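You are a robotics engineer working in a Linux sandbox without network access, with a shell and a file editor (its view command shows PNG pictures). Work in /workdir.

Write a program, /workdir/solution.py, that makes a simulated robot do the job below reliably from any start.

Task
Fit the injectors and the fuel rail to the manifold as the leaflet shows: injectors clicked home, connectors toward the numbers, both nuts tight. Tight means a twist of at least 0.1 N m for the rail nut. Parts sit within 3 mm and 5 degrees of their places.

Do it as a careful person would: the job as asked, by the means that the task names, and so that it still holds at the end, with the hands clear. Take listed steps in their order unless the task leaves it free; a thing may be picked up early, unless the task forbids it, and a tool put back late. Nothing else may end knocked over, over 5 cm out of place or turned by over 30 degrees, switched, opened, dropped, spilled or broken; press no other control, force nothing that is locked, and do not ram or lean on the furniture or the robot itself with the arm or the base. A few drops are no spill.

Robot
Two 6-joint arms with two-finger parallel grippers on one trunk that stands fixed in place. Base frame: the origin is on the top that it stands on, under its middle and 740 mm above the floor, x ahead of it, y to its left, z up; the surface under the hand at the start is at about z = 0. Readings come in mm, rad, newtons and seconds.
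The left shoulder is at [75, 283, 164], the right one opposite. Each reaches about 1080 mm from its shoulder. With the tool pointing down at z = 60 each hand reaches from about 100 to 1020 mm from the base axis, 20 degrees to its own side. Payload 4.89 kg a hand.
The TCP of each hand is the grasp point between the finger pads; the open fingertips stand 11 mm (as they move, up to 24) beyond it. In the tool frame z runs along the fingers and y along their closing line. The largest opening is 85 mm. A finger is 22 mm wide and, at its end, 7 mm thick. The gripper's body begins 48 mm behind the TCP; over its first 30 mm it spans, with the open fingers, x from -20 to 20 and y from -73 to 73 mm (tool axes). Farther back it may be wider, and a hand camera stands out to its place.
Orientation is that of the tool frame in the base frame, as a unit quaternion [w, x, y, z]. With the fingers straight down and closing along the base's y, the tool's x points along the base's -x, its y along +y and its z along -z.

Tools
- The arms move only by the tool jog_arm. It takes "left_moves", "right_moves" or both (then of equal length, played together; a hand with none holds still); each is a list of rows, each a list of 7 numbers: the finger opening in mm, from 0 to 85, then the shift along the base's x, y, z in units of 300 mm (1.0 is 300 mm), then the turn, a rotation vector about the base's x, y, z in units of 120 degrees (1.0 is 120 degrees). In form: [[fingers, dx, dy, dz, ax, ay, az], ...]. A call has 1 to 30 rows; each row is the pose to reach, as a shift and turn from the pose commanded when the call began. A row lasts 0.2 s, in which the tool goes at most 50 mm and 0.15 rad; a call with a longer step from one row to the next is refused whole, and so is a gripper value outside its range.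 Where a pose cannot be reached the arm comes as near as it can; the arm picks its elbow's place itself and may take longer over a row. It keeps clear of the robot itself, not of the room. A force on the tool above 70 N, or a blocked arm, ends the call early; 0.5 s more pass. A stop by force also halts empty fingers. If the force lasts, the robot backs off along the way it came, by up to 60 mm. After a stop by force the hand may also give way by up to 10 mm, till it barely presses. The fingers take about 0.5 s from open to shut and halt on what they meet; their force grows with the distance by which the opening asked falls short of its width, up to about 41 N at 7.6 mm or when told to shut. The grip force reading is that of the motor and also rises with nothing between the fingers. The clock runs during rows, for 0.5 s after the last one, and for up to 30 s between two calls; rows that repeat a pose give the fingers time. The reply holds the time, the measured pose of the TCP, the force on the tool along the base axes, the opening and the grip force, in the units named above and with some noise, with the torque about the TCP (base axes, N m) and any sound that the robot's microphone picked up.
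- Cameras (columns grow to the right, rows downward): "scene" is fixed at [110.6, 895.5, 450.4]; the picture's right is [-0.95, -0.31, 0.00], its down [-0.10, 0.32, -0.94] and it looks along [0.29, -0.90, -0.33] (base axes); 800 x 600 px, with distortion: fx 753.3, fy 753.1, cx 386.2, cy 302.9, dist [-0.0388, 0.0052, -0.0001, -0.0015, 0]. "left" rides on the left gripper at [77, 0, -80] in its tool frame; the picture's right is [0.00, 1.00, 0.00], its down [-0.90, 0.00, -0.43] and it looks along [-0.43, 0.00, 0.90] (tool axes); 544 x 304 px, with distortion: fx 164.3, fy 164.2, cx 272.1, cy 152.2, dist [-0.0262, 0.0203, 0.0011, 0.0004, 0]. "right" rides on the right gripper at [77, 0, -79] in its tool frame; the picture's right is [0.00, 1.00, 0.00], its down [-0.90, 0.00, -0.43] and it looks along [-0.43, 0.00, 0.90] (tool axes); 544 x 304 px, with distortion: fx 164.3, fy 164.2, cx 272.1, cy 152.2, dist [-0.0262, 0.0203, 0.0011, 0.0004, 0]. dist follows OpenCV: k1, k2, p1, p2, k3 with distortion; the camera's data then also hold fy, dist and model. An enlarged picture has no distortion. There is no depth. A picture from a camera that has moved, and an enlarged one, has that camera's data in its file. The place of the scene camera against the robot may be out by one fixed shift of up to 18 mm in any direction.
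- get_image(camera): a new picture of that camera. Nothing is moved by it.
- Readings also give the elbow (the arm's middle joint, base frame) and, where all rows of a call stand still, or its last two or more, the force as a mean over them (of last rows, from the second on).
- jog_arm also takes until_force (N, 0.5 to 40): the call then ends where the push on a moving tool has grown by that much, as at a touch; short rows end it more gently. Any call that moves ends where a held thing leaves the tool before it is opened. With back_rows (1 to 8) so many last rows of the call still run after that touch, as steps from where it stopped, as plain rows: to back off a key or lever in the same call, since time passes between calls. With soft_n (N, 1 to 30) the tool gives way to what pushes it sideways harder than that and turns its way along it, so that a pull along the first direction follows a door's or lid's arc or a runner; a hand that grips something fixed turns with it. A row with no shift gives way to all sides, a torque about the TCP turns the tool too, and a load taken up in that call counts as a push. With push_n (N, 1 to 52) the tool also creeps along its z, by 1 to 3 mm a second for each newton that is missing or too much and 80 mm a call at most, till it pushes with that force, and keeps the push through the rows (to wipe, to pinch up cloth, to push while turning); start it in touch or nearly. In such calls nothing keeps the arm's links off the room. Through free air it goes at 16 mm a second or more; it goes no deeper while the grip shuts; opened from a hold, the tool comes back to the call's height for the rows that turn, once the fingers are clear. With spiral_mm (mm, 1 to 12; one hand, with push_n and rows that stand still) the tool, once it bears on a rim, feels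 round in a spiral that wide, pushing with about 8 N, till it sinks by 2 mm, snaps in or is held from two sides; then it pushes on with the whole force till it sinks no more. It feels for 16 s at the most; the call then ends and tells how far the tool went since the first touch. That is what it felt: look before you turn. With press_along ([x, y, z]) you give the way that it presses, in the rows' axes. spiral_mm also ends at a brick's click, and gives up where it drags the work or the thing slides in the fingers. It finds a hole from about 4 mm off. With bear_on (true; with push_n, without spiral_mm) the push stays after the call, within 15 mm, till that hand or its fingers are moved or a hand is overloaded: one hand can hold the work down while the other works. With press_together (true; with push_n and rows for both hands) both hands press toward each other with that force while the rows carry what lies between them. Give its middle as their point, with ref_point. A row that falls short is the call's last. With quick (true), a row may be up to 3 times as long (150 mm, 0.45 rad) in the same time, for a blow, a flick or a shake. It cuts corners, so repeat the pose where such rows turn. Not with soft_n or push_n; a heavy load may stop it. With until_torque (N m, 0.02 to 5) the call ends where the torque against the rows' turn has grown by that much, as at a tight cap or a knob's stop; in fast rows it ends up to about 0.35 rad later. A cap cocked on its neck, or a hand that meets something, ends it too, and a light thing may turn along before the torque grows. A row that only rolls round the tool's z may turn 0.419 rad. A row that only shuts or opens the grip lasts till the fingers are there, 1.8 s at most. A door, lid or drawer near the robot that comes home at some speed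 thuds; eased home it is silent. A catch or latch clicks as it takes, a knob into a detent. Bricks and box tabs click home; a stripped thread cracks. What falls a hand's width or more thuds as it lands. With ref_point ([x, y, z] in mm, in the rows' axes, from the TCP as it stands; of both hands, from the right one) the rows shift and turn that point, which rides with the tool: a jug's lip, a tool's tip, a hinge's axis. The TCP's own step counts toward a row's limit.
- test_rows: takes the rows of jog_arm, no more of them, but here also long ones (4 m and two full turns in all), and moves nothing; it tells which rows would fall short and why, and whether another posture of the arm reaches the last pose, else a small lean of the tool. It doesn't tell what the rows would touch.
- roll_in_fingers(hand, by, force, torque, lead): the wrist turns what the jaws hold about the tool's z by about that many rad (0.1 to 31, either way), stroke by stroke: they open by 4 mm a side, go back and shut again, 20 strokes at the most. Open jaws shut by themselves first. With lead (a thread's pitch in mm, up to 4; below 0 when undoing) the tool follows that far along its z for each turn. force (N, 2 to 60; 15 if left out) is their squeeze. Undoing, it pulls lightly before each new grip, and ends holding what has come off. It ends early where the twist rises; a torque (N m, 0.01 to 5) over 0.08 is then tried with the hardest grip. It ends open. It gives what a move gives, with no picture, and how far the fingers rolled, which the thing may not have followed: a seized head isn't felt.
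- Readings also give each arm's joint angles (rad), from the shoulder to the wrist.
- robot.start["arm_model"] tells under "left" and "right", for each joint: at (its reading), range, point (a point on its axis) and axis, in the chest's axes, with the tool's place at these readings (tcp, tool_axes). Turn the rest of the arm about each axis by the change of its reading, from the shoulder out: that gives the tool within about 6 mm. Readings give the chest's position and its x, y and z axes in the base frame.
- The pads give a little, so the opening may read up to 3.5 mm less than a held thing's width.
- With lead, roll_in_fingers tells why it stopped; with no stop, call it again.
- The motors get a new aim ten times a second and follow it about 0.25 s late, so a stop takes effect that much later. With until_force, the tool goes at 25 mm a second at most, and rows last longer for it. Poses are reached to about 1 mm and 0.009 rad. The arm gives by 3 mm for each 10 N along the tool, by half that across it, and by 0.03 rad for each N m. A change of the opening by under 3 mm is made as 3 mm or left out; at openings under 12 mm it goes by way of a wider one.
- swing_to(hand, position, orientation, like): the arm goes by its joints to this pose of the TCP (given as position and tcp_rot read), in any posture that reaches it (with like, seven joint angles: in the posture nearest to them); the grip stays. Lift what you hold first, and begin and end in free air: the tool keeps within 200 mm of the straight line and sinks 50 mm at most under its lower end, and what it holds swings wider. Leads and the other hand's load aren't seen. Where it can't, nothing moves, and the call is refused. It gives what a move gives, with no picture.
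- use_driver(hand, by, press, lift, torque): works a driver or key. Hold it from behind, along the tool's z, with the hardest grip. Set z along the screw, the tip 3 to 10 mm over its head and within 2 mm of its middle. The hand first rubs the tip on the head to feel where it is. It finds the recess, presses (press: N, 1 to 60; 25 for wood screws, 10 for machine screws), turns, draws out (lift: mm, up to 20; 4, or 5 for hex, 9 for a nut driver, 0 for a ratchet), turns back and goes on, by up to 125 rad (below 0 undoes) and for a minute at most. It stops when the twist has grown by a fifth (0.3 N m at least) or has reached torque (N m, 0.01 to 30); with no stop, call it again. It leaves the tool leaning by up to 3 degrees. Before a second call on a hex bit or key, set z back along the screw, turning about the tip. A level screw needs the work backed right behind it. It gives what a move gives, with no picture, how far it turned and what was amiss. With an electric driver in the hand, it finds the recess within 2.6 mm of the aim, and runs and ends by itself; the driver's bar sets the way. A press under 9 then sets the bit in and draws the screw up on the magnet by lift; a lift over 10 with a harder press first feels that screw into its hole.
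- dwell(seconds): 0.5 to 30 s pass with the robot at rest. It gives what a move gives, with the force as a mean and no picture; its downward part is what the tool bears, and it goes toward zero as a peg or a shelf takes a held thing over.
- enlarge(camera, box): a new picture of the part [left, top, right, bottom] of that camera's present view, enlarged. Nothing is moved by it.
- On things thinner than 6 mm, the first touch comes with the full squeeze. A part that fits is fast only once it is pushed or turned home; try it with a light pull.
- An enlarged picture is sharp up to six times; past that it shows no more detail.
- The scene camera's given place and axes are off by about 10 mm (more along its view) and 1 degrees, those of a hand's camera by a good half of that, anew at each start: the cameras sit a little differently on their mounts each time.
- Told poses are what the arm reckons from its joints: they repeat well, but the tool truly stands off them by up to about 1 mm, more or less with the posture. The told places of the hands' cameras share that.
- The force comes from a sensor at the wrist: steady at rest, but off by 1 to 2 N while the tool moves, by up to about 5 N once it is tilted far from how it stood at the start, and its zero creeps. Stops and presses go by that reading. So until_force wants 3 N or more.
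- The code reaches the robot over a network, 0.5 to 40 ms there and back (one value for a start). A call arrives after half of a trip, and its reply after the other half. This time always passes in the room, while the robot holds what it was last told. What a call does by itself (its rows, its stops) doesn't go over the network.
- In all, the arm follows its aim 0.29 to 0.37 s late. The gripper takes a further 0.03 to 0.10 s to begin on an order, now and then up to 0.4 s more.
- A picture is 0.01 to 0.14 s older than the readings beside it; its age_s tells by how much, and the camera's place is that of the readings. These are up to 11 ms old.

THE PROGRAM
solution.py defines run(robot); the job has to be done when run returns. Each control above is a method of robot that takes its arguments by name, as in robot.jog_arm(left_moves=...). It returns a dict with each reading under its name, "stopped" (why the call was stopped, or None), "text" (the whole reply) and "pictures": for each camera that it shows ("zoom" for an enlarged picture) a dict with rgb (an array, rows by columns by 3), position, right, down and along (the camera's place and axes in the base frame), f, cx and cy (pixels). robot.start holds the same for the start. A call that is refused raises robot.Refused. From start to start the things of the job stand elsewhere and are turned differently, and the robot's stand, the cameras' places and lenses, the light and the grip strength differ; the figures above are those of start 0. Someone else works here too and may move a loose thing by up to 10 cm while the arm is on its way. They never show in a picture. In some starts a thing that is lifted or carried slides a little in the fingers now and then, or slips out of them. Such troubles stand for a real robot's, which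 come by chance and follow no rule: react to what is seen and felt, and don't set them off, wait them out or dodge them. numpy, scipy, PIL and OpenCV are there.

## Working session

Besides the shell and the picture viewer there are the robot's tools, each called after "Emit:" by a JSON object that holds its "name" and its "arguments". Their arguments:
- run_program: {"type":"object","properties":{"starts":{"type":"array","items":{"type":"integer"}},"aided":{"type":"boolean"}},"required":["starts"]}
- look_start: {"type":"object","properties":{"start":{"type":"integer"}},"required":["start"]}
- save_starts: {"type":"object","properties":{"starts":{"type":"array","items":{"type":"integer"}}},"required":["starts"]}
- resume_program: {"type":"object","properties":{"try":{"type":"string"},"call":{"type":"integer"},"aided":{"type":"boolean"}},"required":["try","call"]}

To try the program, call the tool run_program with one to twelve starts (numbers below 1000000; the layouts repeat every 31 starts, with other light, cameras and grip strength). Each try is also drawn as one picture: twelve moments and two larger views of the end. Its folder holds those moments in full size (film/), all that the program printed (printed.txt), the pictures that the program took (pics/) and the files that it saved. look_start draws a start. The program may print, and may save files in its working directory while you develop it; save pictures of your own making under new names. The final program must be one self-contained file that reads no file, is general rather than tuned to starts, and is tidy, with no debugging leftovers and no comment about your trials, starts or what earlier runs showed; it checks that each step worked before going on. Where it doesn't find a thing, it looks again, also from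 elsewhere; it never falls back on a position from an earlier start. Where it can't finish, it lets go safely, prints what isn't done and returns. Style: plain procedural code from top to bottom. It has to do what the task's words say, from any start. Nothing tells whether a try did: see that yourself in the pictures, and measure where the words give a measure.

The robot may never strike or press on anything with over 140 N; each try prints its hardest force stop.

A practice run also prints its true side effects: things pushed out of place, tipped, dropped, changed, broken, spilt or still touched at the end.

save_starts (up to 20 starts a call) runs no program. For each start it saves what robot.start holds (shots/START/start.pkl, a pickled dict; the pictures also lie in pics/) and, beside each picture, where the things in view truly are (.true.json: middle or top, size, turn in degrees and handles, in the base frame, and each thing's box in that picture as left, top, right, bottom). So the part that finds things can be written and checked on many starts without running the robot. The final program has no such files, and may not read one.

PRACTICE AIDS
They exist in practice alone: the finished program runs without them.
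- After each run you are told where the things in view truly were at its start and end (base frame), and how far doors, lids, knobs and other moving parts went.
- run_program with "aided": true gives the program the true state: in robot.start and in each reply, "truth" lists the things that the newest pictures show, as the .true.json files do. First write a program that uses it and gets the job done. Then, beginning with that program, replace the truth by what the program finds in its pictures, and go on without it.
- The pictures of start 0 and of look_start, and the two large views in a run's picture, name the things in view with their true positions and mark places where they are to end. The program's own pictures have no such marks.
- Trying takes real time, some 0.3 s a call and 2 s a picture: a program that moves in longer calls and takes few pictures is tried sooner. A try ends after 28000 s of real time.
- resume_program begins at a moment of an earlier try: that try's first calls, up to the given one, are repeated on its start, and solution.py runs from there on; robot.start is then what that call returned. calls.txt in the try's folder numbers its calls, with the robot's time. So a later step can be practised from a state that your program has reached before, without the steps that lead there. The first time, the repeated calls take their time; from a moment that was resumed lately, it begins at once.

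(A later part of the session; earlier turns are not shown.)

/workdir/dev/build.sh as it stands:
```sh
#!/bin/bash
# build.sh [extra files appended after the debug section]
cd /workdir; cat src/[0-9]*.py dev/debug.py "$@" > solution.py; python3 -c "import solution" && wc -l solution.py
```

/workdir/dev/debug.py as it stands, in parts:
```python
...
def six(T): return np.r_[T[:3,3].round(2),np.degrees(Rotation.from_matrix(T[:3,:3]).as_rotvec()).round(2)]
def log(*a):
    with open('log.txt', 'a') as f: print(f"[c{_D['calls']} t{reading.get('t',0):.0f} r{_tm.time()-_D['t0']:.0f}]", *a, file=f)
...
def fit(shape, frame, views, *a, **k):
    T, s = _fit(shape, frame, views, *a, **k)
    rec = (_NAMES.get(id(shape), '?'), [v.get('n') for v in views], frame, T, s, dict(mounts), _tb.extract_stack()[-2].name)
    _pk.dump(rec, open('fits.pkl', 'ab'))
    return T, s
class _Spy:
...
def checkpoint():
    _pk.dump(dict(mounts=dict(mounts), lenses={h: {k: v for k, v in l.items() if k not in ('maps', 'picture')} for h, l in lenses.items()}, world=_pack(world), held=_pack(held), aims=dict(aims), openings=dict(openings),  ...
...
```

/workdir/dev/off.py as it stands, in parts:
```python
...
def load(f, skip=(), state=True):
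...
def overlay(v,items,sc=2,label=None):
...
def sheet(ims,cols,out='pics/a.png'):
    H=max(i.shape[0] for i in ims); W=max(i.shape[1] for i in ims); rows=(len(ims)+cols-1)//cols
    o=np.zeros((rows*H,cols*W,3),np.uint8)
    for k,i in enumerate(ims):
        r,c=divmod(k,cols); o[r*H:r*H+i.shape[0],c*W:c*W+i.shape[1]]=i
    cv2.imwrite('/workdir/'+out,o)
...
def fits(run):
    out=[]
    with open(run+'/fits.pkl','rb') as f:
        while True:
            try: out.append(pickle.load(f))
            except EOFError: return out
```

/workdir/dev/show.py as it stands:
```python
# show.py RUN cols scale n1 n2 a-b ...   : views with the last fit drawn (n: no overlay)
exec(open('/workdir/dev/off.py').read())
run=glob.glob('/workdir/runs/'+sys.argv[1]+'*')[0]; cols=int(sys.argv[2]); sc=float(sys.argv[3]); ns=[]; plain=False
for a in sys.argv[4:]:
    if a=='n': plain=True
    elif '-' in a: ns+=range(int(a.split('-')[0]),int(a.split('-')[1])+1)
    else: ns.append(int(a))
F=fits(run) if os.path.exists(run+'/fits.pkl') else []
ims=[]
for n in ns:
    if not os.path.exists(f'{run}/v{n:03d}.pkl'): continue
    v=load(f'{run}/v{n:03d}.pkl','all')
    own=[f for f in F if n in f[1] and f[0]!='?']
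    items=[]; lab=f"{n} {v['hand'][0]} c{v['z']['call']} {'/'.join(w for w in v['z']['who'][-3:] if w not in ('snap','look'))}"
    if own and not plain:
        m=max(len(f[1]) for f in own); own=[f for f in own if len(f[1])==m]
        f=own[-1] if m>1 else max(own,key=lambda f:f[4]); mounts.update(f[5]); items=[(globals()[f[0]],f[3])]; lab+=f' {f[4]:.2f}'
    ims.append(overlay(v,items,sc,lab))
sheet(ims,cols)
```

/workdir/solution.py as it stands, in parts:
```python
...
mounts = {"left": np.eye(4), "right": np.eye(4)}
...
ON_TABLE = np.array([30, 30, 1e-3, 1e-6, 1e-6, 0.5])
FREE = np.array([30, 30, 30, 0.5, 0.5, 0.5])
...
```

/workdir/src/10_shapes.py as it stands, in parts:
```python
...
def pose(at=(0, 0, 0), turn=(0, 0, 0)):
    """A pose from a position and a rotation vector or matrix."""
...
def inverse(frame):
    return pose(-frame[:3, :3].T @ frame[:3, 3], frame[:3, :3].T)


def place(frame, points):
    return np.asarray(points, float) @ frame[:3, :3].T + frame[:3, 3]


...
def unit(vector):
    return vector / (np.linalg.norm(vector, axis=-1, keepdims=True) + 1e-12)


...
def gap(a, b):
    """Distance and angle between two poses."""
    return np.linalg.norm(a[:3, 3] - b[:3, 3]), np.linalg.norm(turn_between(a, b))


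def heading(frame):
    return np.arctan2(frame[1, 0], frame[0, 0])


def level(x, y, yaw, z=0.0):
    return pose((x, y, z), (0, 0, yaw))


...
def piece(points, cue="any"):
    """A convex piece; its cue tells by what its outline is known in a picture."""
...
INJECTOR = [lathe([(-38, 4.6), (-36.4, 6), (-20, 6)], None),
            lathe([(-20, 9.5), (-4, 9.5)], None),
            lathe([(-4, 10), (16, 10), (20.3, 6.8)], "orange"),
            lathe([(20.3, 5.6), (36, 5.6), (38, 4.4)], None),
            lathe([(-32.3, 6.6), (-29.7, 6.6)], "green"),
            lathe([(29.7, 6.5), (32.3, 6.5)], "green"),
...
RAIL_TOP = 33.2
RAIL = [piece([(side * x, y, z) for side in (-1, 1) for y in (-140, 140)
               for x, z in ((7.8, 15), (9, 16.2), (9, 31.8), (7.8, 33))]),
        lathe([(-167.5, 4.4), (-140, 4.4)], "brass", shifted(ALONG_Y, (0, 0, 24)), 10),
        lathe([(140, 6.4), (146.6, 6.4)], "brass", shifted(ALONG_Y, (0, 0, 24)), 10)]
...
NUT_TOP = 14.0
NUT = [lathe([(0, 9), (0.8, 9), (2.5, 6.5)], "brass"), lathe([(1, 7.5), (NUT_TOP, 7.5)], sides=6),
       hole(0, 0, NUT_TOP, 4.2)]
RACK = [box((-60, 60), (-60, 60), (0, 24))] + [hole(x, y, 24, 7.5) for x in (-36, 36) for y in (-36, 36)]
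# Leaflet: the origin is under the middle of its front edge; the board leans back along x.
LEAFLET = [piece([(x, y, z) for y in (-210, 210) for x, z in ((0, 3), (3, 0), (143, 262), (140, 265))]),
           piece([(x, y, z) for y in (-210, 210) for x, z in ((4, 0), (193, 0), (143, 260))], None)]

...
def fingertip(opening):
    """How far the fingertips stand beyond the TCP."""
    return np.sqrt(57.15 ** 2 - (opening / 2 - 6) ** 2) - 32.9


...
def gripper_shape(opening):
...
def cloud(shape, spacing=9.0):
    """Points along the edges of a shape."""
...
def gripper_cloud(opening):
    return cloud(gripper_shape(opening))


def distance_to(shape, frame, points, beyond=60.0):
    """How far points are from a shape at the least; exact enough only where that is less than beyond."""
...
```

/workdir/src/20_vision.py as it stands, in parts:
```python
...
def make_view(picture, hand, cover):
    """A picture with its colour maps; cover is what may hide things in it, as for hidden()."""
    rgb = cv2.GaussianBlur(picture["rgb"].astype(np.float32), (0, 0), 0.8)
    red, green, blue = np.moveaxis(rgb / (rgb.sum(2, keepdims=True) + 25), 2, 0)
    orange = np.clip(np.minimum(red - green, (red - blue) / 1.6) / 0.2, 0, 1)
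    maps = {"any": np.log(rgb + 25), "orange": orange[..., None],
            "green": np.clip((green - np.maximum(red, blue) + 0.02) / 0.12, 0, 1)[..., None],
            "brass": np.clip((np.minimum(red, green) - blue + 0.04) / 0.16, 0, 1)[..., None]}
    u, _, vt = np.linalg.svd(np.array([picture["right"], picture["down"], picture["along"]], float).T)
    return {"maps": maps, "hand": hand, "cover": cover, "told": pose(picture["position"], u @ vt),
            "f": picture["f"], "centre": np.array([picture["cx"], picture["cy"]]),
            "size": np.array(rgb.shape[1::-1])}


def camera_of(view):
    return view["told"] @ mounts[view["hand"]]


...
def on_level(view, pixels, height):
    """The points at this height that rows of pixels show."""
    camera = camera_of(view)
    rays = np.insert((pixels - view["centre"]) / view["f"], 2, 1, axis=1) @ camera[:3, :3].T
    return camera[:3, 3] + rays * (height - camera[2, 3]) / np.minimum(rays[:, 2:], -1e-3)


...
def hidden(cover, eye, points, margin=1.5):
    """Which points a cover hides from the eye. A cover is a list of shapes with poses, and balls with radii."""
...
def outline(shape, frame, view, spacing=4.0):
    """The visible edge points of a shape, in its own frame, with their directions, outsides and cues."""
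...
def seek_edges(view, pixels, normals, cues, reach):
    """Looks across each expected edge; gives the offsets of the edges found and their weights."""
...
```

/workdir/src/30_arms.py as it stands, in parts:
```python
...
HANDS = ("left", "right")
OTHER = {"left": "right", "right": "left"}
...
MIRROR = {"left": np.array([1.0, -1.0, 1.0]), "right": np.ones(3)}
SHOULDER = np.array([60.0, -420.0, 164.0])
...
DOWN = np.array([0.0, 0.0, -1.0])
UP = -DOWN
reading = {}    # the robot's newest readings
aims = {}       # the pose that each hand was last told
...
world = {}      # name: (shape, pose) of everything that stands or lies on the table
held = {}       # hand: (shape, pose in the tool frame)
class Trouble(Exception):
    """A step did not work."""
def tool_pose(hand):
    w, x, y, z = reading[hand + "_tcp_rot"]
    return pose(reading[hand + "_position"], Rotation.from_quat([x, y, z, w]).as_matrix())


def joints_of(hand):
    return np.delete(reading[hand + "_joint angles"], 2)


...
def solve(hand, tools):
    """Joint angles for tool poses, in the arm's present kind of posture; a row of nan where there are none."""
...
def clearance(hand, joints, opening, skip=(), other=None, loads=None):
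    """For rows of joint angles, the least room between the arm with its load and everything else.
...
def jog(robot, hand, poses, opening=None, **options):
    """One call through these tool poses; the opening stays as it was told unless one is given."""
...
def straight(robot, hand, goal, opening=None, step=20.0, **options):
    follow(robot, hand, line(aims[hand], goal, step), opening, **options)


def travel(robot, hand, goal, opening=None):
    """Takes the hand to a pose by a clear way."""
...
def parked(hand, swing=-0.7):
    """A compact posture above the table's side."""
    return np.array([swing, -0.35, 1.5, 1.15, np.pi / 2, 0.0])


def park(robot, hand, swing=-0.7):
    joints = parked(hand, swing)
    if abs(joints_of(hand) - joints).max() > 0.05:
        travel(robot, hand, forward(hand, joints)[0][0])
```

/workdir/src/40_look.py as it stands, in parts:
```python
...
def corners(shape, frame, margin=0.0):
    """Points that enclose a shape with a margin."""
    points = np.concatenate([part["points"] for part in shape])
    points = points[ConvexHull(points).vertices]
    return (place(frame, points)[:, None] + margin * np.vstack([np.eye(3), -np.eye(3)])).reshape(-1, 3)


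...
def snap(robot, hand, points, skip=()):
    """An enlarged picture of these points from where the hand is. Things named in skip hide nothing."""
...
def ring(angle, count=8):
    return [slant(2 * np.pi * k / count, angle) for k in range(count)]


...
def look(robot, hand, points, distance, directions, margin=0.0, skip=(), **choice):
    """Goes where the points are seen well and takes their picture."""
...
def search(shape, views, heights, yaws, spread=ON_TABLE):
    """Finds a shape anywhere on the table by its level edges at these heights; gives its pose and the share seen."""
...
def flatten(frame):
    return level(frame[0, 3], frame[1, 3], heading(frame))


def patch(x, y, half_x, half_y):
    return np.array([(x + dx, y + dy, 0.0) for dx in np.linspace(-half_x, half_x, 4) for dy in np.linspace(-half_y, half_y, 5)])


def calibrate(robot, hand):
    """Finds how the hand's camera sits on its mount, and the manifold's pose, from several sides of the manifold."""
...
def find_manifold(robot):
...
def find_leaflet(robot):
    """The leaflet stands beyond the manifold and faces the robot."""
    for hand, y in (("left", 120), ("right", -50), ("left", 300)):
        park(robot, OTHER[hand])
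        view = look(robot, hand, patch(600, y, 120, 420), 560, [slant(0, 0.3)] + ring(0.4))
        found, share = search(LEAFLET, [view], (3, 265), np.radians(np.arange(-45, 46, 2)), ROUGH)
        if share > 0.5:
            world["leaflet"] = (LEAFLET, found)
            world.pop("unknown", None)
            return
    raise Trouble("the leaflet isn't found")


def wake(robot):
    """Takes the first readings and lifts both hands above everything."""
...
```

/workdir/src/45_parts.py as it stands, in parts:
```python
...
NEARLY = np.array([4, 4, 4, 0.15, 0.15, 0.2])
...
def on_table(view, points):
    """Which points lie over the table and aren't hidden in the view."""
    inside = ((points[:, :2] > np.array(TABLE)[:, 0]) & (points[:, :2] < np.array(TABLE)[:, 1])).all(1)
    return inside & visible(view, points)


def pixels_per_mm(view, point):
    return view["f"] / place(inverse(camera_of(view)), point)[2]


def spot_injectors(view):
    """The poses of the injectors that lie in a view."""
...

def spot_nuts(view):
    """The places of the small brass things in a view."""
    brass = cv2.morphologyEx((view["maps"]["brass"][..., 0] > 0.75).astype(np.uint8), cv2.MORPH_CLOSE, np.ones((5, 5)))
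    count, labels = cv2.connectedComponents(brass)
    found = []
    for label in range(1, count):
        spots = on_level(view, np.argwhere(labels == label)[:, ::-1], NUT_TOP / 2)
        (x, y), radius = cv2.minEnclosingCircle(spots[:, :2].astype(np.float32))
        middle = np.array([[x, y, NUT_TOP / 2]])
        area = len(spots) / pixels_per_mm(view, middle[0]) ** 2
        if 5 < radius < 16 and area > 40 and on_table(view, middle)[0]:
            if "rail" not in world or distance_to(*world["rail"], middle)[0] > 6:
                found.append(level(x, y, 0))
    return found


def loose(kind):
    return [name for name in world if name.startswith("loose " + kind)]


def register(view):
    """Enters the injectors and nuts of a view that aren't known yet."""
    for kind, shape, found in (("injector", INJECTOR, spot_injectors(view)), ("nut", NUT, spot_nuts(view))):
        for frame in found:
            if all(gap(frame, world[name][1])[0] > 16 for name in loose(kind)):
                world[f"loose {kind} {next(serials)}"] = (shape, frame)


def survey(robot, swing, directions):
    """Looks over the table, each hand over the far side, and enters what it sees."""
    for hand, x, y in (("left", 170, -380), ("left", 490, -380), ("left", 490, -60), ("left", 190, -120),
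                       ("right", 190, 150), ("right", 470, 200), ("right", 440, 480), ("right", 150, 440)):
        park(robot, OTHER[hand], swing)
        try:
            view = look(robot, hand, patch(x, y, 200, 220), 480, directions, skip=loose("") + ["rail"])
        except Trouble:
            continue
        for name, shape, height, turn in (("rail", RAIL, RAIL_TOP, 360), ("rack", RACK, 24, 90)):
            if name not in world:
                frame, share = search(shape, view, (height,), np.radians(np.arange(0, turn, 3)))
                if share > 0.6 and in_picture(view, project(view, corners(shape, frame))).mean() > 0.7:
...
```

View /workdir/pics/a.png

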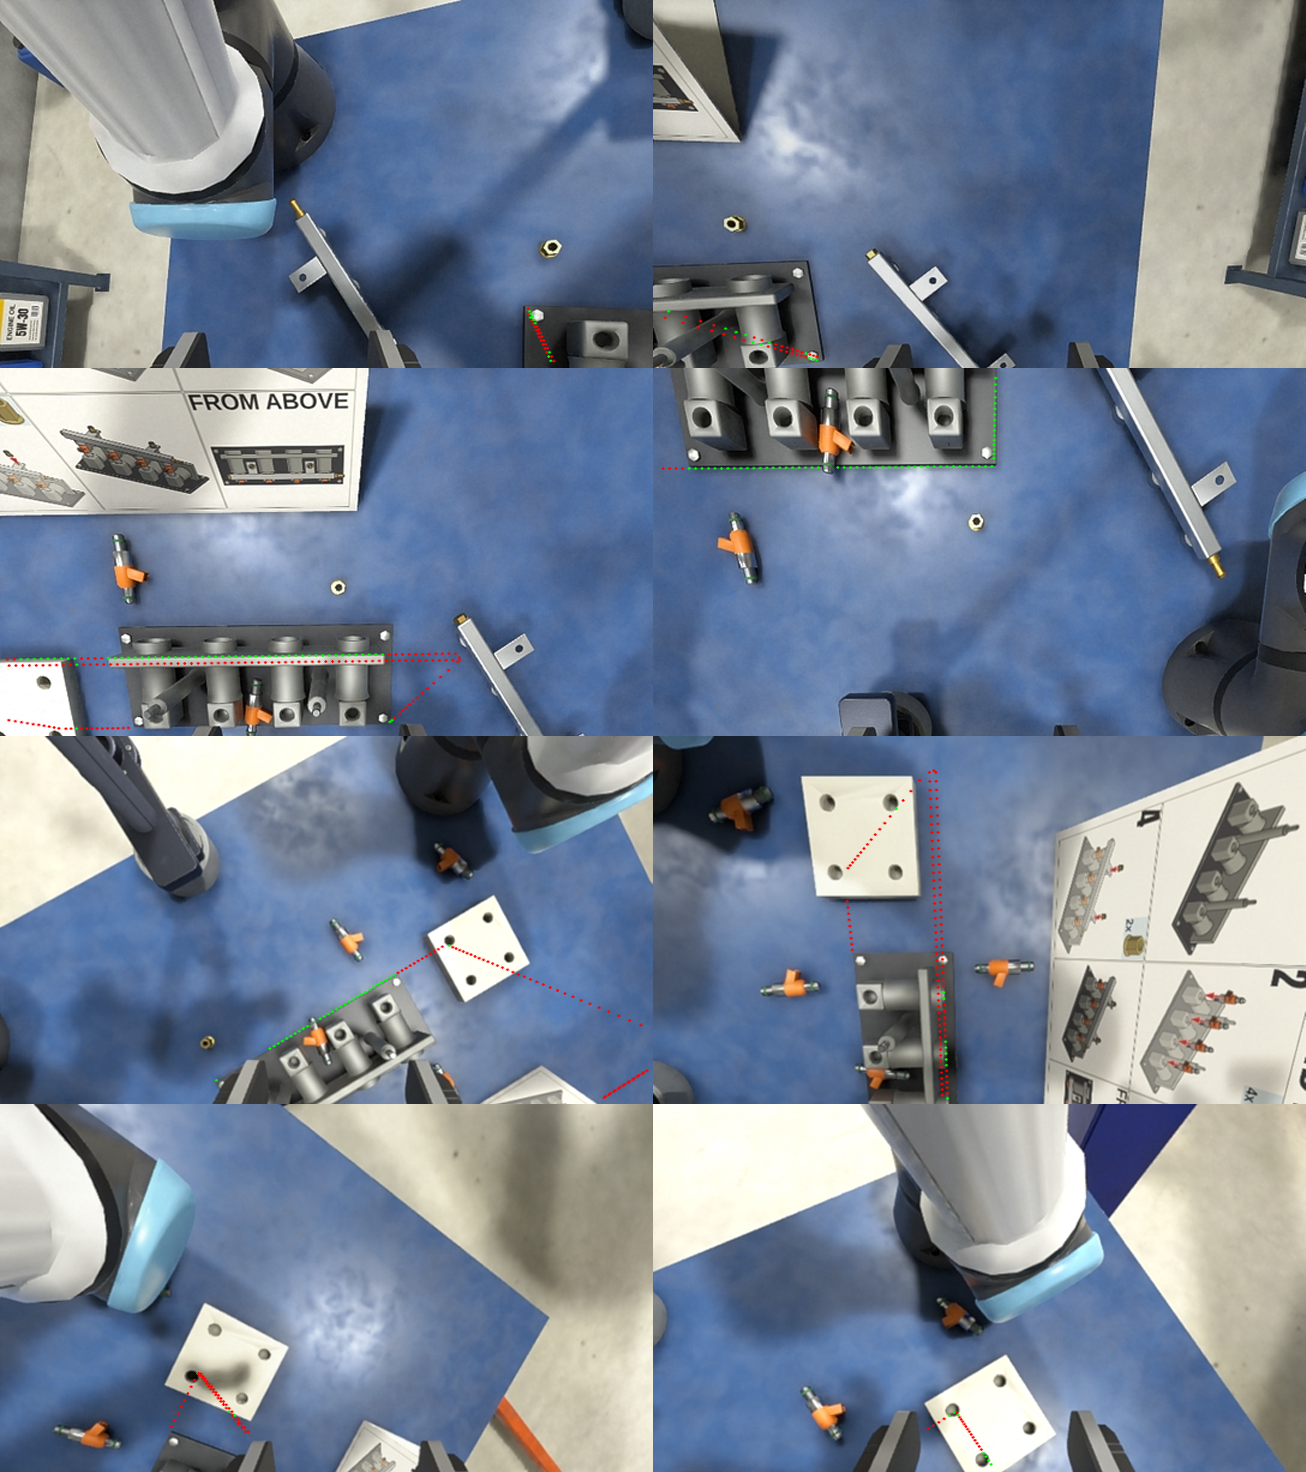

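```bash
cd /workdir && cat > dev/t4.py <<'EOF'
exec(open('/workdir/dev/off.py').read())
ims=[]
truth={1:(637,123,-8),2:(603,148,3),3:(655,120,0),4:(630,27,-3),5:(553,208,-1)}
for st in (1,2,3,4,5):
    v0=load(f'runs/007_start{st}/v004.pkl',['leaflet'])
    V=[load(f'runs/007_start{st}/v{n:03d}.pkl',[k for k in world if k!='manifold']+['leaflet']) for n in range(17,25)]
    T,s=fit(LEAFLET,world['leaflet'][1],[v0],ON_TABLE); print(st,'   leaflet',round(s,2),place(T,(96.5,0,0)),np.degrees(heading(T)).round(1),truth[st])
    T,s=fit(LEAFLET,T,[v0]+V,ON_TABLE); print(st,'   leaflet',round(s,2),place(T,(96.5,0,0)),np.degrees(heading(T)).round(1))
    x,y,a=truth[st]; G=level(x,y,np.radians(a))@pose((-96.5,0,0))
    ims+=[overlay(v,[(LEAFLET,G)],1.2) for v in (v0,V[5])]
sheet(ims[:6],2)
EOF
python3 dev/t4.py
```

```text
1    leaflet 0.64 [637.2  123.05   0.  ] -8.4 (637, 123, -8)
1    leaflet 0.73 [637.08 122.56   0.  ] -8.3
2    leaflet 0.65 [605.17 148.45   0.  ] 2.3 (603, 148, 3)
2    leaflet 0.63 [604.92 149.12   0.  ] 2.6
3    leaflet 0.78 [656.85 120.     0.  ] 0.0 (655, 120, 0)
3    leaflet 0.8 [656.65 118.9    0.  ] 0.1
4    leaflet 0.69 [631.47  26.59   0.  ] -2.6 (630, 27, -3)
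4    leaflet 0.73 [630.95  26.57   0.  ] -2.6
5    leaflet 0.59 [553.61 208.52   0.  ] -0.7 (553, 208, -1)
5    leaflet 0.53 [553.57 207.93   0.  ] -0.7
```

View /workdir/pics/a.png

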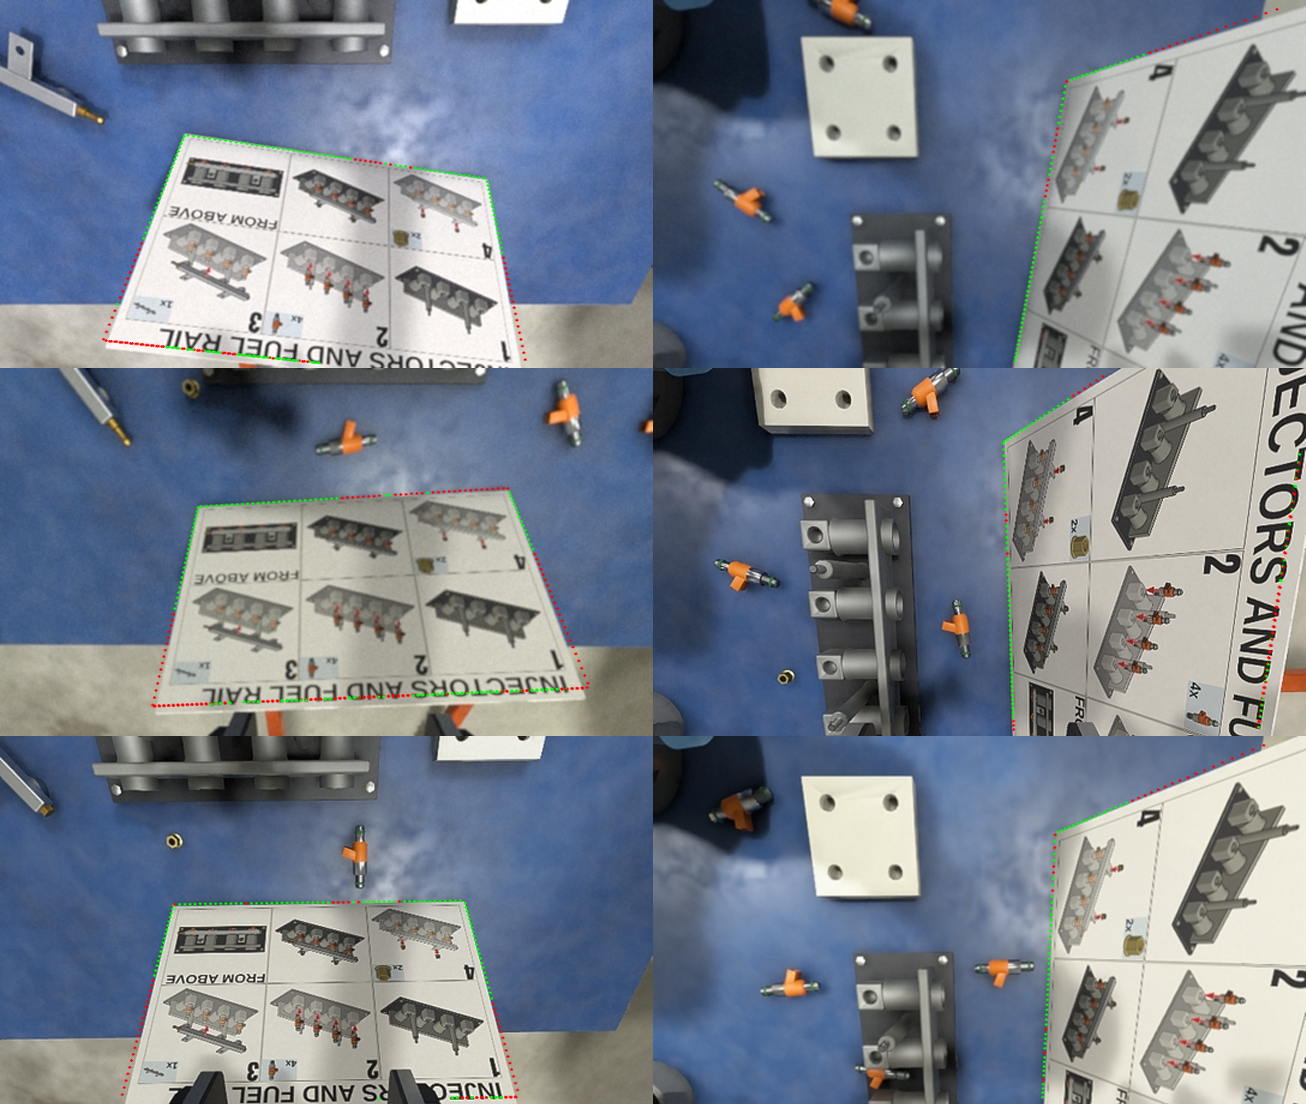

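```bash
cd /workdir && cat > dev/t4.py <<'EOF'
exec(open('/workdir/dev/off.py').read())
D=[]
truth={1:(637,123,-8.3),2:(603,148,2.6),3:(655,120,0),4:(630,27,-2.6),5:(553,208,-.7)}
for st in (1,2,3,4,5):
    V=[load(f'runs/007_start{st}/v{n:03d}.pkl',['leaflet']) for n in (4,18,19,22,23)]
    x,y,a=truth[st]; D.append((V,level(x,y,np.radians(a))@pose((-96.5,0,0)),dict(mounts)))
def score(p):
    x0,z0,x1,z1=p
    S=[piece([(x, y, z) for y in (-210, 210) for x, z in ((x0, z0), (x0+3, z0-1.7), (x1+3, z1-1.7), (x1, z1))])]; tot=[]
    for V,G,m in D:
        mounts.update(m)
        for v in V:
            P,px,n,c=outline(S,G,v)
            if len(P): o,w=seek_edges(v,px,n,c,3); tot+=list(w*np.exp(-o**2/2))
    return np.mean(tot)
p=np.array([0,3,150,262.]); b=score(p)
for step in (4,2,1):
    for it in range(3):
        for i in range(4):
            for s in (step,-step):
                q=p.copy(); q[i]+=s; c=score(q)
                if c>b: p,b=q,c
    print(p,b)
EOF
python3 dev/t4.py
```

```text
[  0.  11. 154. 262.] 0.6323868047738396
[  0.   9. 154. 262.] 0.6381693457855526
[  0.   9. 152. 265.] 0.6951482932508917
```

```bash
cd /workdir && python3 - <<'EOF'
p='src/10_shapes.py'; s=open(p).read()
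s=s.replace("((0, 3), (3, 0), (143, 262), (140, 265))","((0, 9), (1, 0), (155, 263), (152, 265))").replace("((4, 0), (193, 0), (143, 260))","((4, 0), (193, 0), (156, 260))")
s=s.replace('''    return cloud(gripper_shape(opening))''','''    shape = gripper_shape(opening)
    return np.vstack([cloud(shape), cloud(shape[3::3], 4.0)])''')
open(p,'w').write(s)
p='src/40_look.py'; s=open(p).read()
s=s.replace('search(LEAFLET, [view], (3, 265)','search(LEAFLET, [view], (9, 265)')
s=s.replace('''    """The leaflet stands beyond the manifold and faces the robot."""''','''    """The leaflet stands beyond the manifold and faces the robot. Gives the view that shows it."""''')
s=s.replace('''            world.pop("unknown", None)
            return
''','''            world.pop("unknown", None)
            return view
''')
open(p,'w').write(s)
p='src/20_vision.py'; s=open(p).read()
s=s.replace('''np.clip((np.minimum(red, green) - blue + 0.04) / 0.16, 0, 1)[..., None]}''','''np.clip((np.minimum(red, green) - blue + 0.04) / 0.16, 0, 1)[..., None]}''')
open(p,'w').write(s)

p='src/45_parts.py'; s=open(p).read()
a=s.index('def spot_nuts')
s=s[:a]+'''def spot_nuts(view):
    """The places of the small brass things in a view."""
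    brass = (view["maps"]["brass"][..., 0] > 0.75) & (cv2.dilate(view["maps"]["orange"], np.ones((5, 5))) < 0.8)
    count, labels = cv2.connectedComponents(cv2.morphologyEx(brass.astype(np.uint8), cv2.MORPH_CLOSE, np.ones((5, 5))))
    found = []
    for label in range(1, count):
        spots = on_level(view, np.argwhere(labels == label)[:, ::-1], NUT_TOP / 2)
        (x, y), radius = cv2.minEnclosingCircle(spots[:, :2].astype(np.float32))
        middle = np.array([[x, y, NUT_TOP / 2]])
        if 5 < radius < 16 and len(spots) > 40 * pixels_per_mm(view, middle[0]) ** 2 and on_table(view, middle)[0]:
            others = [thing for thing in world.values() if thing[0] in (RAIL, RACK, INJECTOR)]
            if all(distance_to(*thing, middle)[0] > 4 for thing in others):
                found.append(level(x, y, 0))
    return found


def loose(kind=""):
    return [name for name in world if name.startswith("loose " + kind)]


def middle_of(shape, frame):
    return place(frame, (0, 0, 7))


def register(views):
    """Enters the injectors and nuts of the views that aren't known yet."""
    for kind, shape, spot in (("injector", INJECTOR, spot_injectors), ("nut", NUT, spot_nuts)):
        found = [(len(outline(shape, frame, view)[0]), frame) for view in views for frame in spot(view)]
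        for _, frame in sorted(found, key=lambda sighting: -sighting[0]):
            if all(np.linalg.norm(middle_of(shape, frame) - middle_of(*world[name])) > 17 for name in loose(kind)):
                world[f"loose {kind} {next(serials)}"] = (shape, frame)


def survey(robot, swing, directions):
    """Looks over the table, each hand over the far side, and enters what it sees."""
    views = []
    for hand, x, y in (("left", 170, -380), ("left", 490, -380), ("left", 490, -60), ("left", 190, -120),
                       ("right", 190, 150), ("right", 470, 200), ("right", 440, 480), ("right", 150, 440)):
        park(robot, OTHER[hand], swing)
        try:
            views.append(look(robot, hand, patch(x, y, 200, 220), 480, directions, skip=loose()))
        except Trouble:
            continue
    for name, shape, height, turn in (("loose rail", RAIL, RAIL_TOP, 360), ("rack", RACK, 24, 90)):
        if views and name not in world:
            frame, share = search(shape, views, (height,), np.radians(np.arange(0, turn, 3)))
            if share > 0.6:
                world[name] = (shape, frame)
    register(views)
'''
s=s.replace('if thing[0] in (RAIL, RACK, INJECTOR)]','if any(thing[0] is shape for shape in (RAIL, RACK, INJECTOR))]')
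open(p,'w').write(s)
EOF
cat > dev/t4.py <<'EOF'
exec(open('/workdir/dev/off.py').read())
import time
for st in (1,2,3,4,5):
    V=[load(f'runs/007_start{st}/v{n:03d}.pkl','loose') for n in range(17,25)]
    for n in list(world):
        if n not in('mast','manifold','leaflet'): world.pop(n)
    for name,shape,h,turn in (('loose rail',RAIL,RAIL_TOP,360),('rack',RACK,24,90)):
        T,s=search(shape,V,(h,),np.radians(np.arange(0,turn,3))); world[name]=(shape,T)
    t=time.time(); register(V); print(st,round(time.time()-t,1),[tuple(place(world[n][1],(7,0,0))[:2].round().astype(int).tolist()) for n in loose('inj')],[tuple(world[n][1][:2,3].round().astype(int).tolist()) for n in loose('nut')])
print(len(gripper_cloud(30)))
EOF
python3 dev/t4.py
```

```text
1 1.5 [(177, 215), (316, 419), (225, 74), (321, -40)] [(487, -182), (200, -77), (248, -96)]
2 1.3 [(415, 397), (439, 136), (176, 197), (425, 518)] [(430, -140), (389, -49), (176, -296), (206, 67)]
3 1.5 [(199, 352), (500, 168), (220, 156), (328, 30)] [(249, -114), (440, -208), (190, -387), (477, -72)]
4 1.8 [(228, 120), (85, 298), (456, 197), (276, 415)] [(307, -250), (450, -87), (381, -380), (219, 4)]
5 1.1 [(301, 34), (205, 200), (225, 96), (115, 250)] [(226, -69), (240, -11), (528, -46), (126, 251)]
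867
```

```bash
cd /workdir && python3 - <<'EOF'
p='src/45_parts.py'; s=open(p).read()
s=s.replace('''            if all(distance_to(*thing, middle)[0] > 4 for thing in others):''','''            if not hidden((others, *NO_COVER[1:]), camera_of(view)[:3, 3], middle, 4.0)[0]:''')
open(p,'w').write(s)
EOF
python3 dev/t4.py
cat > src/50_picking.py <<'EOF'
# ---------------------------------------------------------------- picking up

SWINGS = (-0.7, -1.5, 0.1, -2.2)


def backed(tool, by):
    return tool @ pose((0, 0, -by))


def grip_poses(frame, spots, closings, leans, width, opening, depths):
    """Tool poses from above for points and closing lines of a part, each with a cost.

    The fingertips go as far past the point as the table allows, within the range of depths.
    """
    grips = []
    for (spot, spot_cost), closing, (roll, tilt) in itertools.product(spots, closings, leans):
        across = frame[:3, :3] @ closing
        along = unit(DOWN - across * (DOWN @ across))
        tool = pose(place(frame, spot), np.stack([np.cross(across, along), across, along], 1))
        tool = backed(tool @ pose(turn=(roll, 0, 0)) @ pose(turn=(0, tilt, 0)), fingertip(width))
        lowest = min(place(tool, gripper_cloud(size))[:, 2].min() for size in (opening, width))
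        depth = min((lowest - 1.5) / -tool[2, 2], depths[1])
        if depth >= depths[0]:
            grips.append((spot_cost + 4 * abs(roll) + 3 * abs(tilt) + 0.2 * (depths[1] - depth), backed(tool, -depth), opening))
    return grips


def injector_grips(frame):
    """The injector is picked up by its sleeve, which leaves its body free for the other hand."""
    across = np.cross(frame[:3, 2], UP)
    across = unit(frame[:3, :3].T @ across)
    spots = [((0, 0, -17), 0.0), ((0, 0, -21), 0.7), ((0, 0, -25), 1.5)]
    leans = list(itertools.product((0, -0.18, 0.18), (0, -0.25, 0.25, -0.5, 0.5)))
    return [(cost + extra, tool, opening) for opening, extra in ((32, 0.0), (25, 1.0))
            for cost, tool, _ in grip_poses(frame, spots, (across, -across), leans, 19, opening, (2.5, 8))]


def choose_grip(grips, hands, swings=SWINGS):
    """The best grip that has room: its hand, how the other arm is parked, the tool pose and the opening."""
    options = []
    for hand in hands:
        joints = solve(hand, [tool for _, tool, _ in grips])
        for (cost, tool, opening), angles in zip(grips, joints):
            if not np.isnan(angles).any():
                cost += 0.3 * abs(angles[5]) + 0.15 * abs(angles[5] - joints_of(hand)[5]) + 0.001 * abs(tool[1, 3] - SHOULDER[1] * MIRROR[hand][1])
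                options.append((cost, hand, tool, opening))
    best = (np.inf, None)
    for cost, hand, tool, opening in sorted(options, key=lambda option: option[0]):
        if cost >= best[0]:
            break
        joints = solve(hand, [backed(tool, by) for by in (0, 4, 12, 25, 50)])
        if np.isnan(joints).any():
            continue
        for swing in swings:
            other = None if swing is None else (parked(OTHER[hand], swing), 60)
            room = clearance(hand, joints, opening, other=other)
            if room.min() > 0.7 and room[-1] > 6:
                best = min(best, (cost + max(0, 4.5 - room[1:].min()), (hand, swing, tool, opening)), key=lambda choice: choice[0])
                break
    return best[1]


def close_on(robot, hand, width):
    """Shuts the fingers; tells whether they hold something of about this width."""
    jog(robot, hand, [aims[hand]] * 3, 0)
    return holds(hand, width)


def holds(hand, width):
    return width - 4.5 < reading[hand + "_opening"] < width + 2


def pick_injector(robot, name):
    """Picks up a lying injector; gives the hand that holds it."""
    frame = world[name][1]
    choice = choose_grip(injector_grips(frame), HANDS)
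    if choice is None:
        raise Trouble("no room to grip an injector")
    hand, swing, tool, opening = choice
    park(robot, OTHER[hand], swing)
    first = look(robot, hand, corners(INJECTOR, frame), 210, [DOWN] + ring(0.3) + ring(0.6), 40, [name])
    seen = [found for found in spot_injectors(first) if gap(found, frame)[0] < 25]
    if not seen:
        raise Trouble("the injector isn't where it was")
    frame = min(seen, key=lambda found: gap(found, frame)[0])
    world[name] = (INJECTOR, frame)
    _, _, tool, opening = choose_grip(injector_grips(frame), [hand], [None])
    travel(robot, hand, backed(tool, 50), 50)
    second = snap(robot, hand, corners(INJECTOR, frame, 8), [name])
    frame, share = fit(INJECTOR, frame, [first, second], FREE / 3, (10, 6, 4, 2, 2))
    log('inj', six(frame), share, place(frame, (7, 0, 0)), frame[:3, 2], frame[:3, 0])
    world[name] = (INJECTOR, frame)
    _, _, tool, opening = choose_grip(injector_grips(frame), [hand], [None])
    log('grip', hand, swing, six(inverse(frame) @ tool), opening)
    travel(robot, hand, backed(tool, 50), opening)
    straight(robot, hand, backed(tool, 22))
    straight(robot, hand, tool, step=5, until_force=8)
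    if not close_on(robot, hand, 19):
        raise Trouble("the injector isn't gripped")
    held[hand] = (INJECTOR, inverse(tool_pose(hand)) @ world.pop(name)[1])
    straight(robot, hand, backed(tool, 50), step=10)
    return hand
EOF
cat > dev/x2.py <<'EOF'
def prepare(robot):
    wake(robot); find_manifold(robot); v=find_leaflet(robot)
    for h in HANDS[::-1]:
        park(robot,OTHER[h]); calibrate(robot,h); log(h,six(mounts[h]),six(world['manifold'][1]))
    world['leaflet']=(LEAFLET,flatten(fit(LEAFLET,world['leaflet'][1],[v],ON_TABLE)[0]))
    survey(robot,-1.5,[DOWN]+ring(0.25)+ring(0.5))
    for n,(s,T) in world.items(): log(n,six(T))
    checkpoint()
def run(robot):
    robot=_Spy(robot); prepare(robot)
    name=min(loose('inj'),key=lambda n:gap(world[n][1],level(437,299,0))[0])
    h=pick_injector(robot,name)
    v=snap(robot,h,corners(INJECTOR,tool_pose(h)@held[h][1],10))
    T,s=fit(INJECTOR,tool_pose(h)@held[h][1],[v],NEARLY); log(six(inverse(tool_pose(h)@held[h][1])@T),s)
    checkpoint()
EOF
dev/build.sh dev/x2.py
```

```text
1 1.5 [(177, 215), (316, 419), (225, 74), (321, -40)] [(200, -77), (248, -96)]
2 1.3 [(415, 397), (439, 136), (176, 197), (425, 518)] [(389, -49), (206, 67)]
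3 1.6 [(199, 352), (500, 168), (220, 156), (328, 30)] [(249, -114), (477, -72)]
4 1.9 [(228, 120), (85, 298), (456, 197), (276, 415)] [(307, -250), (219, 4)]
5 1.1 [(301, 34), (205, 200), (225, 96), (115, 250)] [(240, -11), (528, -46)]
867
1143 solution.py
```

Emit:
{"name": "run_program", "arguments": {"starts": [0], "aided": true}}

```text
start 0: the program ran to its end; ended at 119 s after 62 calls; force stops 0; side effects: fr injector2 is still touched; picture: runs/008_start0/film.png
truly, at the start (base frame, mm): fuel rail middle [186.0, -211.0, 17.0], turned 163.0 degrees; orange injector middle [451.0, 99.0, 13.0], turned 21.0 degrees; orange injector middle [437.0, 299.0, 9.0], turned -36.0 degrees; orange injector middle [153.0, 325.0, 9.0], turned -148.0 degrees; orange injector middle [298.0, 72.0, 15.0], turned -169.0 degrees; rail nut middle [553.0, -346.0, 7.0], turned 148.0 degrees; rail nut middle [461.0, -59.0, 7.0], turned -126.0 degrees; fuel rail leaflet middle [612.0, 178.0, 133.0], turned -92.0 degrees
truly, at the end (base frame, mm): fuel rail middle [186.0, -211.0, 17.0], turned 163.0 degrees; orange injector middle [451.0, 99.0, 13.0], turned 21.0 degrees; orange injector middle [436.0, 299.0, 59.0], turned -31.0 degrees; orange injector middle [153.0, 325.0, 9.0], turned -148.0 degrees; orange injector middle [298.0, 72.0, 15.0], turned -169.0 degrees; rail nut middle [553.0, -346.0, 7.0], turned 148.0 degrees; rail nut middle [461.0, -59.0, 7.0], turned -126.0 degrees; fuel rail leaflet middle [612.0, 178.0, 133.0], turned -92.0 degrees
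```

```bash
cd /workdir && cat runs/008_start0/log.txt | cut -c1-260; python3 dev/show.py 008 2 1.6 25-27
```

```text
[c18 t31 r27] right [ -7.17   7.59 -14.03  -0.47   0.09  -0.24] [335.63  30.39   0.     0.     0.     0.11]
[c31 t55 r48] left [ 0.67  3.34 -3.62 -0.69  0.04  0.13] [336.27  30.85   0.     0.     0.    -0.18]
[c51 t97 r82] mast [0. 0. 0. 0. 0. 0.]
[c51 t97 r82] manifold [336.27  30.85   0.     0.     0.    -0.18]
[c51 t97 r82] leaflet [516.59 182.34   0.     0.     0.    -2.51]
[c51 t97 r82] loose rail [ 203.35 -194.87    0.     -0.     -0.   -106.94]
[c51 t97 r82] rack [335.1  320.45   0.     0.     0.    90.03]
[c51 t97 r82] loose injector 0 [ 158.4   330.98   10.56   40.15 -110.82 -111.65]
[c51 t97 r82] loose injector 1 [455.27 106.37  10.79  58.66 -87.66 -93.88]
[c51 t97 r82] loose injector 2 [293.28  77.45  10.95  87.3  -32.48 -41.64]
[c51 t97 r82] loose injector 3 [431.59 302.22  10.63  40.33 -82.84  36.87]
[c51 t97 r82] loose nut 4 [ 554.14 -345.19    0.      0.      0.      0.  ]
[c51 t97 r82] loose nut 5 [463.17 -59.36   0.     0.     0.     0.  ]
[c56 t112 r92] inj [431.06 303.63   9.41  41.74 -83.34  42.33] 0.7228438291186687 [430.97 303.63  16.41] [-0.59 -0.81 -0.01] [-0.01  0.    1.  ]
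[c56 t112 r92] grip left -0.7 [ 16.14  -0.17 -17.11  -0.47 -89.62  -0.48] 32
[c59 t114 r95]    jog_arm left {'until_force': 8} | None | [] [441.0, 317.3, 25.9] F [0.0, 0.0, 0.2] M [-0.02, 0.0, 0.01] op 32.5 0.1
[c62 t119 r98] [-1.1   0.55 -0.49  0.66 -0.46 -2.64] 0.6018086052100573
```

View /workdir/pics/a.png

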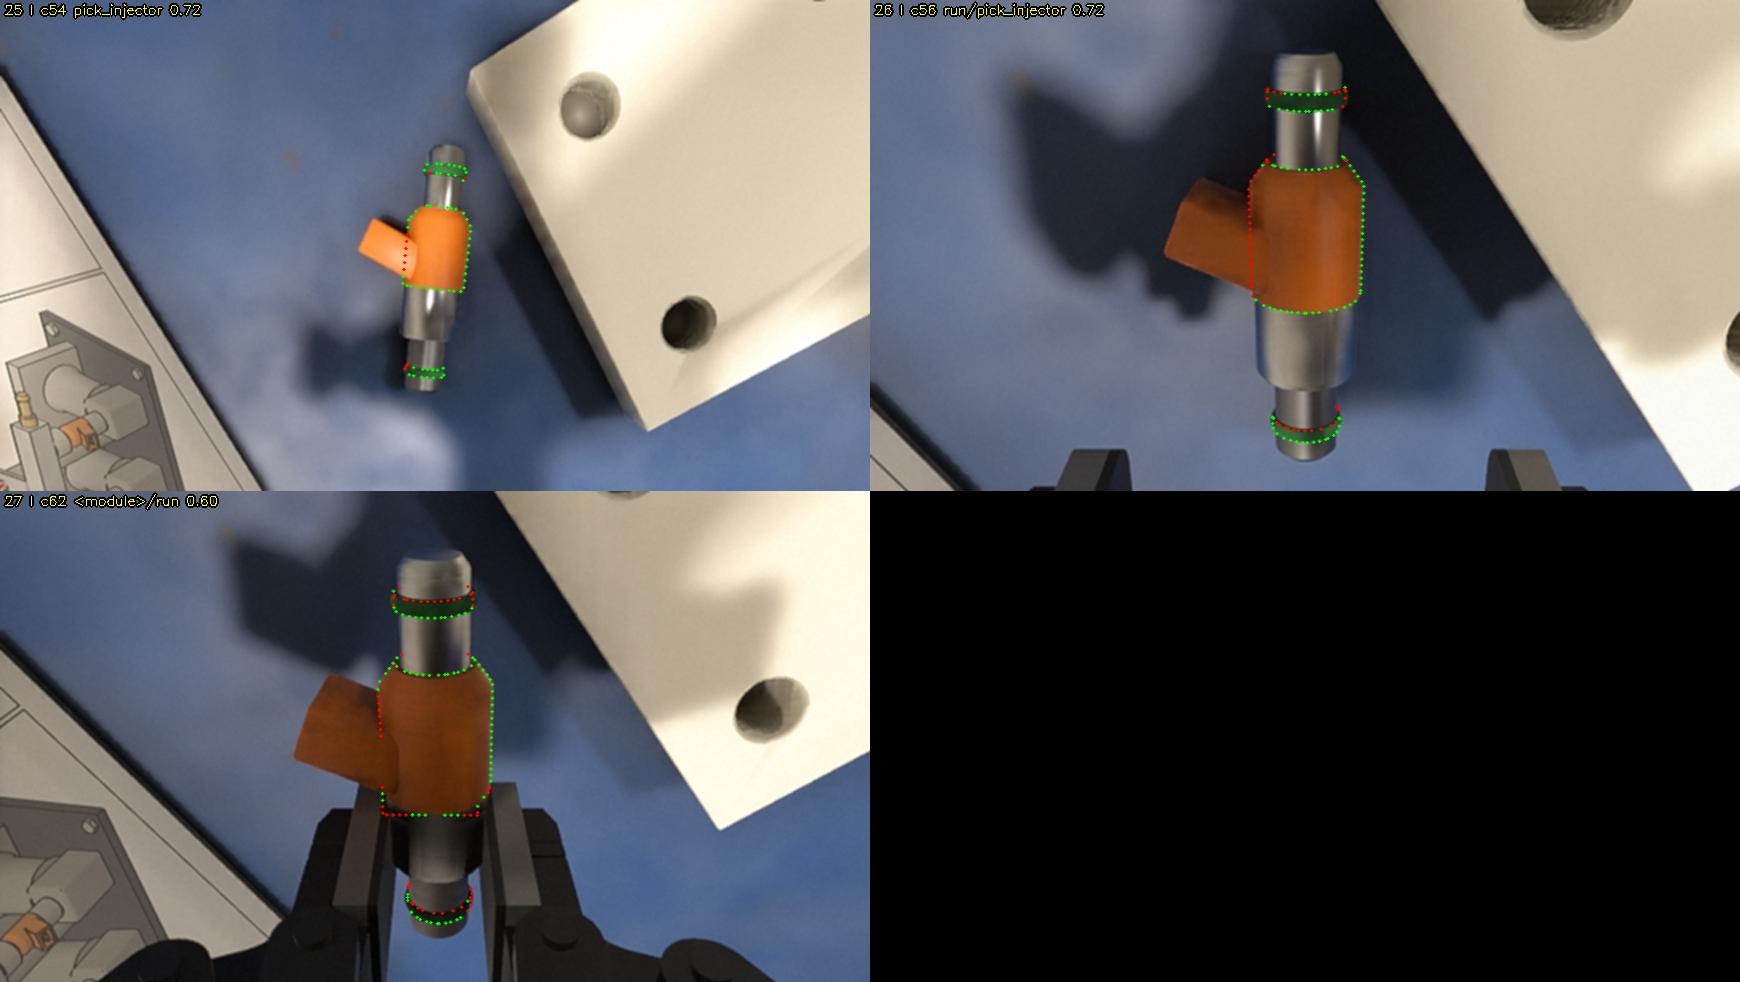

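```bash
cd /workdir && cat dev/dims.py | head -40; cat > dev/t4.py <<'EOF'
exec(open('/workdir/dev/off.py').read())
V=[load(f'runs/008_start0/v{n:03d}.pkl','all') for n in (25,26)]
F=fits('runs/008_start0'); T=[f for f in F if f[1]==[25,26]][0][3]
for f in F:
    if f[1]==[25]: print(f[3][:3,0],f[3][:3,2],f[4])
ims=[]
for a in (1.7,-1.7):
    G,s=fit(INJECTOR,T@level(0,0,a),V,FREE/3,(10,6,4,2,2)); print(G[:3,0],s,place(G,(7,0,0)))
    if s>0.65: ims+=[overlay(v,[(INJECTOR,G)],1.6) for v in V]
sheet(ims,2)
EOF
python3 dev/t4.py
```

```text
exec(open('/workdir/dev/off.py').read())
X=np.load('dev/XL0.npy'); mounts['left']=pose(X[:3],X[3:]); mounts['right']=np.load('dev/XR0.npy')
def tune(build,P,T,V,reach=3,rounds=3):
    def cost(P):
        sh=build(P); a=b=0
        for v in V:
            _,px,n,c=outline(sh,T@level(P.get('X',0),P.get('Y',0),P.get('A',0)/200),v); o,w=seek_edges(v,px,n,c,reach); a+=(w*np.exp(-o**2/2/.9**2)).sum(); b+=len(w)
        return a/b
    best=cost(P)
    for r in range(rounds):
        d=[.8,.4,.2,.2][r]
        for k in P:
            for sg in (1,-1):
                moved=False
                for _ in range(4):
                    Q=dict(P); Q[k]+=sg*d; c=cost(Q)
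                    if c>best: best,P,moved=c,Q,True
                    else: break
                if moved: break
        print(round(best,3),{k:round(v,2) for k,v in P.items()},flush=True)
    return P
def man(P):
    M=[box((P['px0'],P['px1']),(-P['py'],P['py']),(0,P['pz'])),box((P['fx0'],P['fx1']),(-P['fy'],P['fy']),(8,P['fz']))]
    for k in (-1.5,-.5,.5,1.5):
        y=k*P['pitch']
        M+=[box((P['bx0'],P['bx1']),(y-P['by'],y+P['by']),(8,P['bz'])),hole(0,y,P['bz'],P['br']),lathe([(P['bx1'],P['rr']),(P['rx'],P['rr'])],frame=shifted(ALONG_X,(0,y,P['rz'])))]
    for y in (-P['sy'],P['sy']):
        M+=[lathe([(8,P['pr']),(P['pt'],P['pr'])],frame=pose((P['sx'],y,0))),lathe([(P['pt'],P['sr']),(P['st'],P['sr'])],frame=pose((P['sx'],y,0)))]
    for x,y in itertools.product((P['ox0'],P['ox1']),(-P['oy'],P['oy'])): M.append(lathe([(8,P['or']),(P['oz'],P['or'])],frame=pose((x,y,0)),sides=12))
    return M
if __name__=='__main__':
    V=loadv('runs/004_start0/v*man.pkl')
    T,s=fit(MANIFOLD,level(335.5,30,0),V[:5],ON_TABLE)
    P=dict(X=0,Y=0,A=0,px0=-30,px1=94,py=164,pz=8,fx0=62,fx1=72,fy=148,fz=68,pitch=76,bx0=-16,bx1=16,by=15,bz=52,br=7.5,rr=18,rx=80,rz=30,sy=76,sx=36,pr=8,pt=126,sr=3.8,st=146,ox0=-21,ox1=85,oy=155,oz=12); P['or']=5.3
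    P=tune(man,P,T,V)
    sheet([overlay(v,[(man(P),T@level(P['X'],P['Y'],P['A']/200))],1.7) for v in (V[0],V[1],V[5],V[7])],2)
[ 0.8  -0.58 -0.13] [-0.58 -0.81  0.02] 0.7926829268292683
[ 0.8  -0.59 -0.13] [-0.59 -0.81  0.02] 0.8048780487804879
[0.   0.01 1.  ] [-0.59 -0.81  0.01] 0.8597254404194759
[-0.51  0.86 -0.11] [-0.86 -0.51 -0.05] 0.22297611178421392
[-0.95  0.29 -0.13] [-0.29 -0.96 -0.01] 0.1728395061728395
[-0.33  0.93 -0.13] [-0.94 -0.34  0.01] 0.23613838627934455
[-0.8   0.59 -0.14] 0.5418979193576995 [425.5  307.73   8.4 ]
[ 0.8  -0.58 -0.16] 0.7220706679383103 [436.62 299.49   8.58]
```

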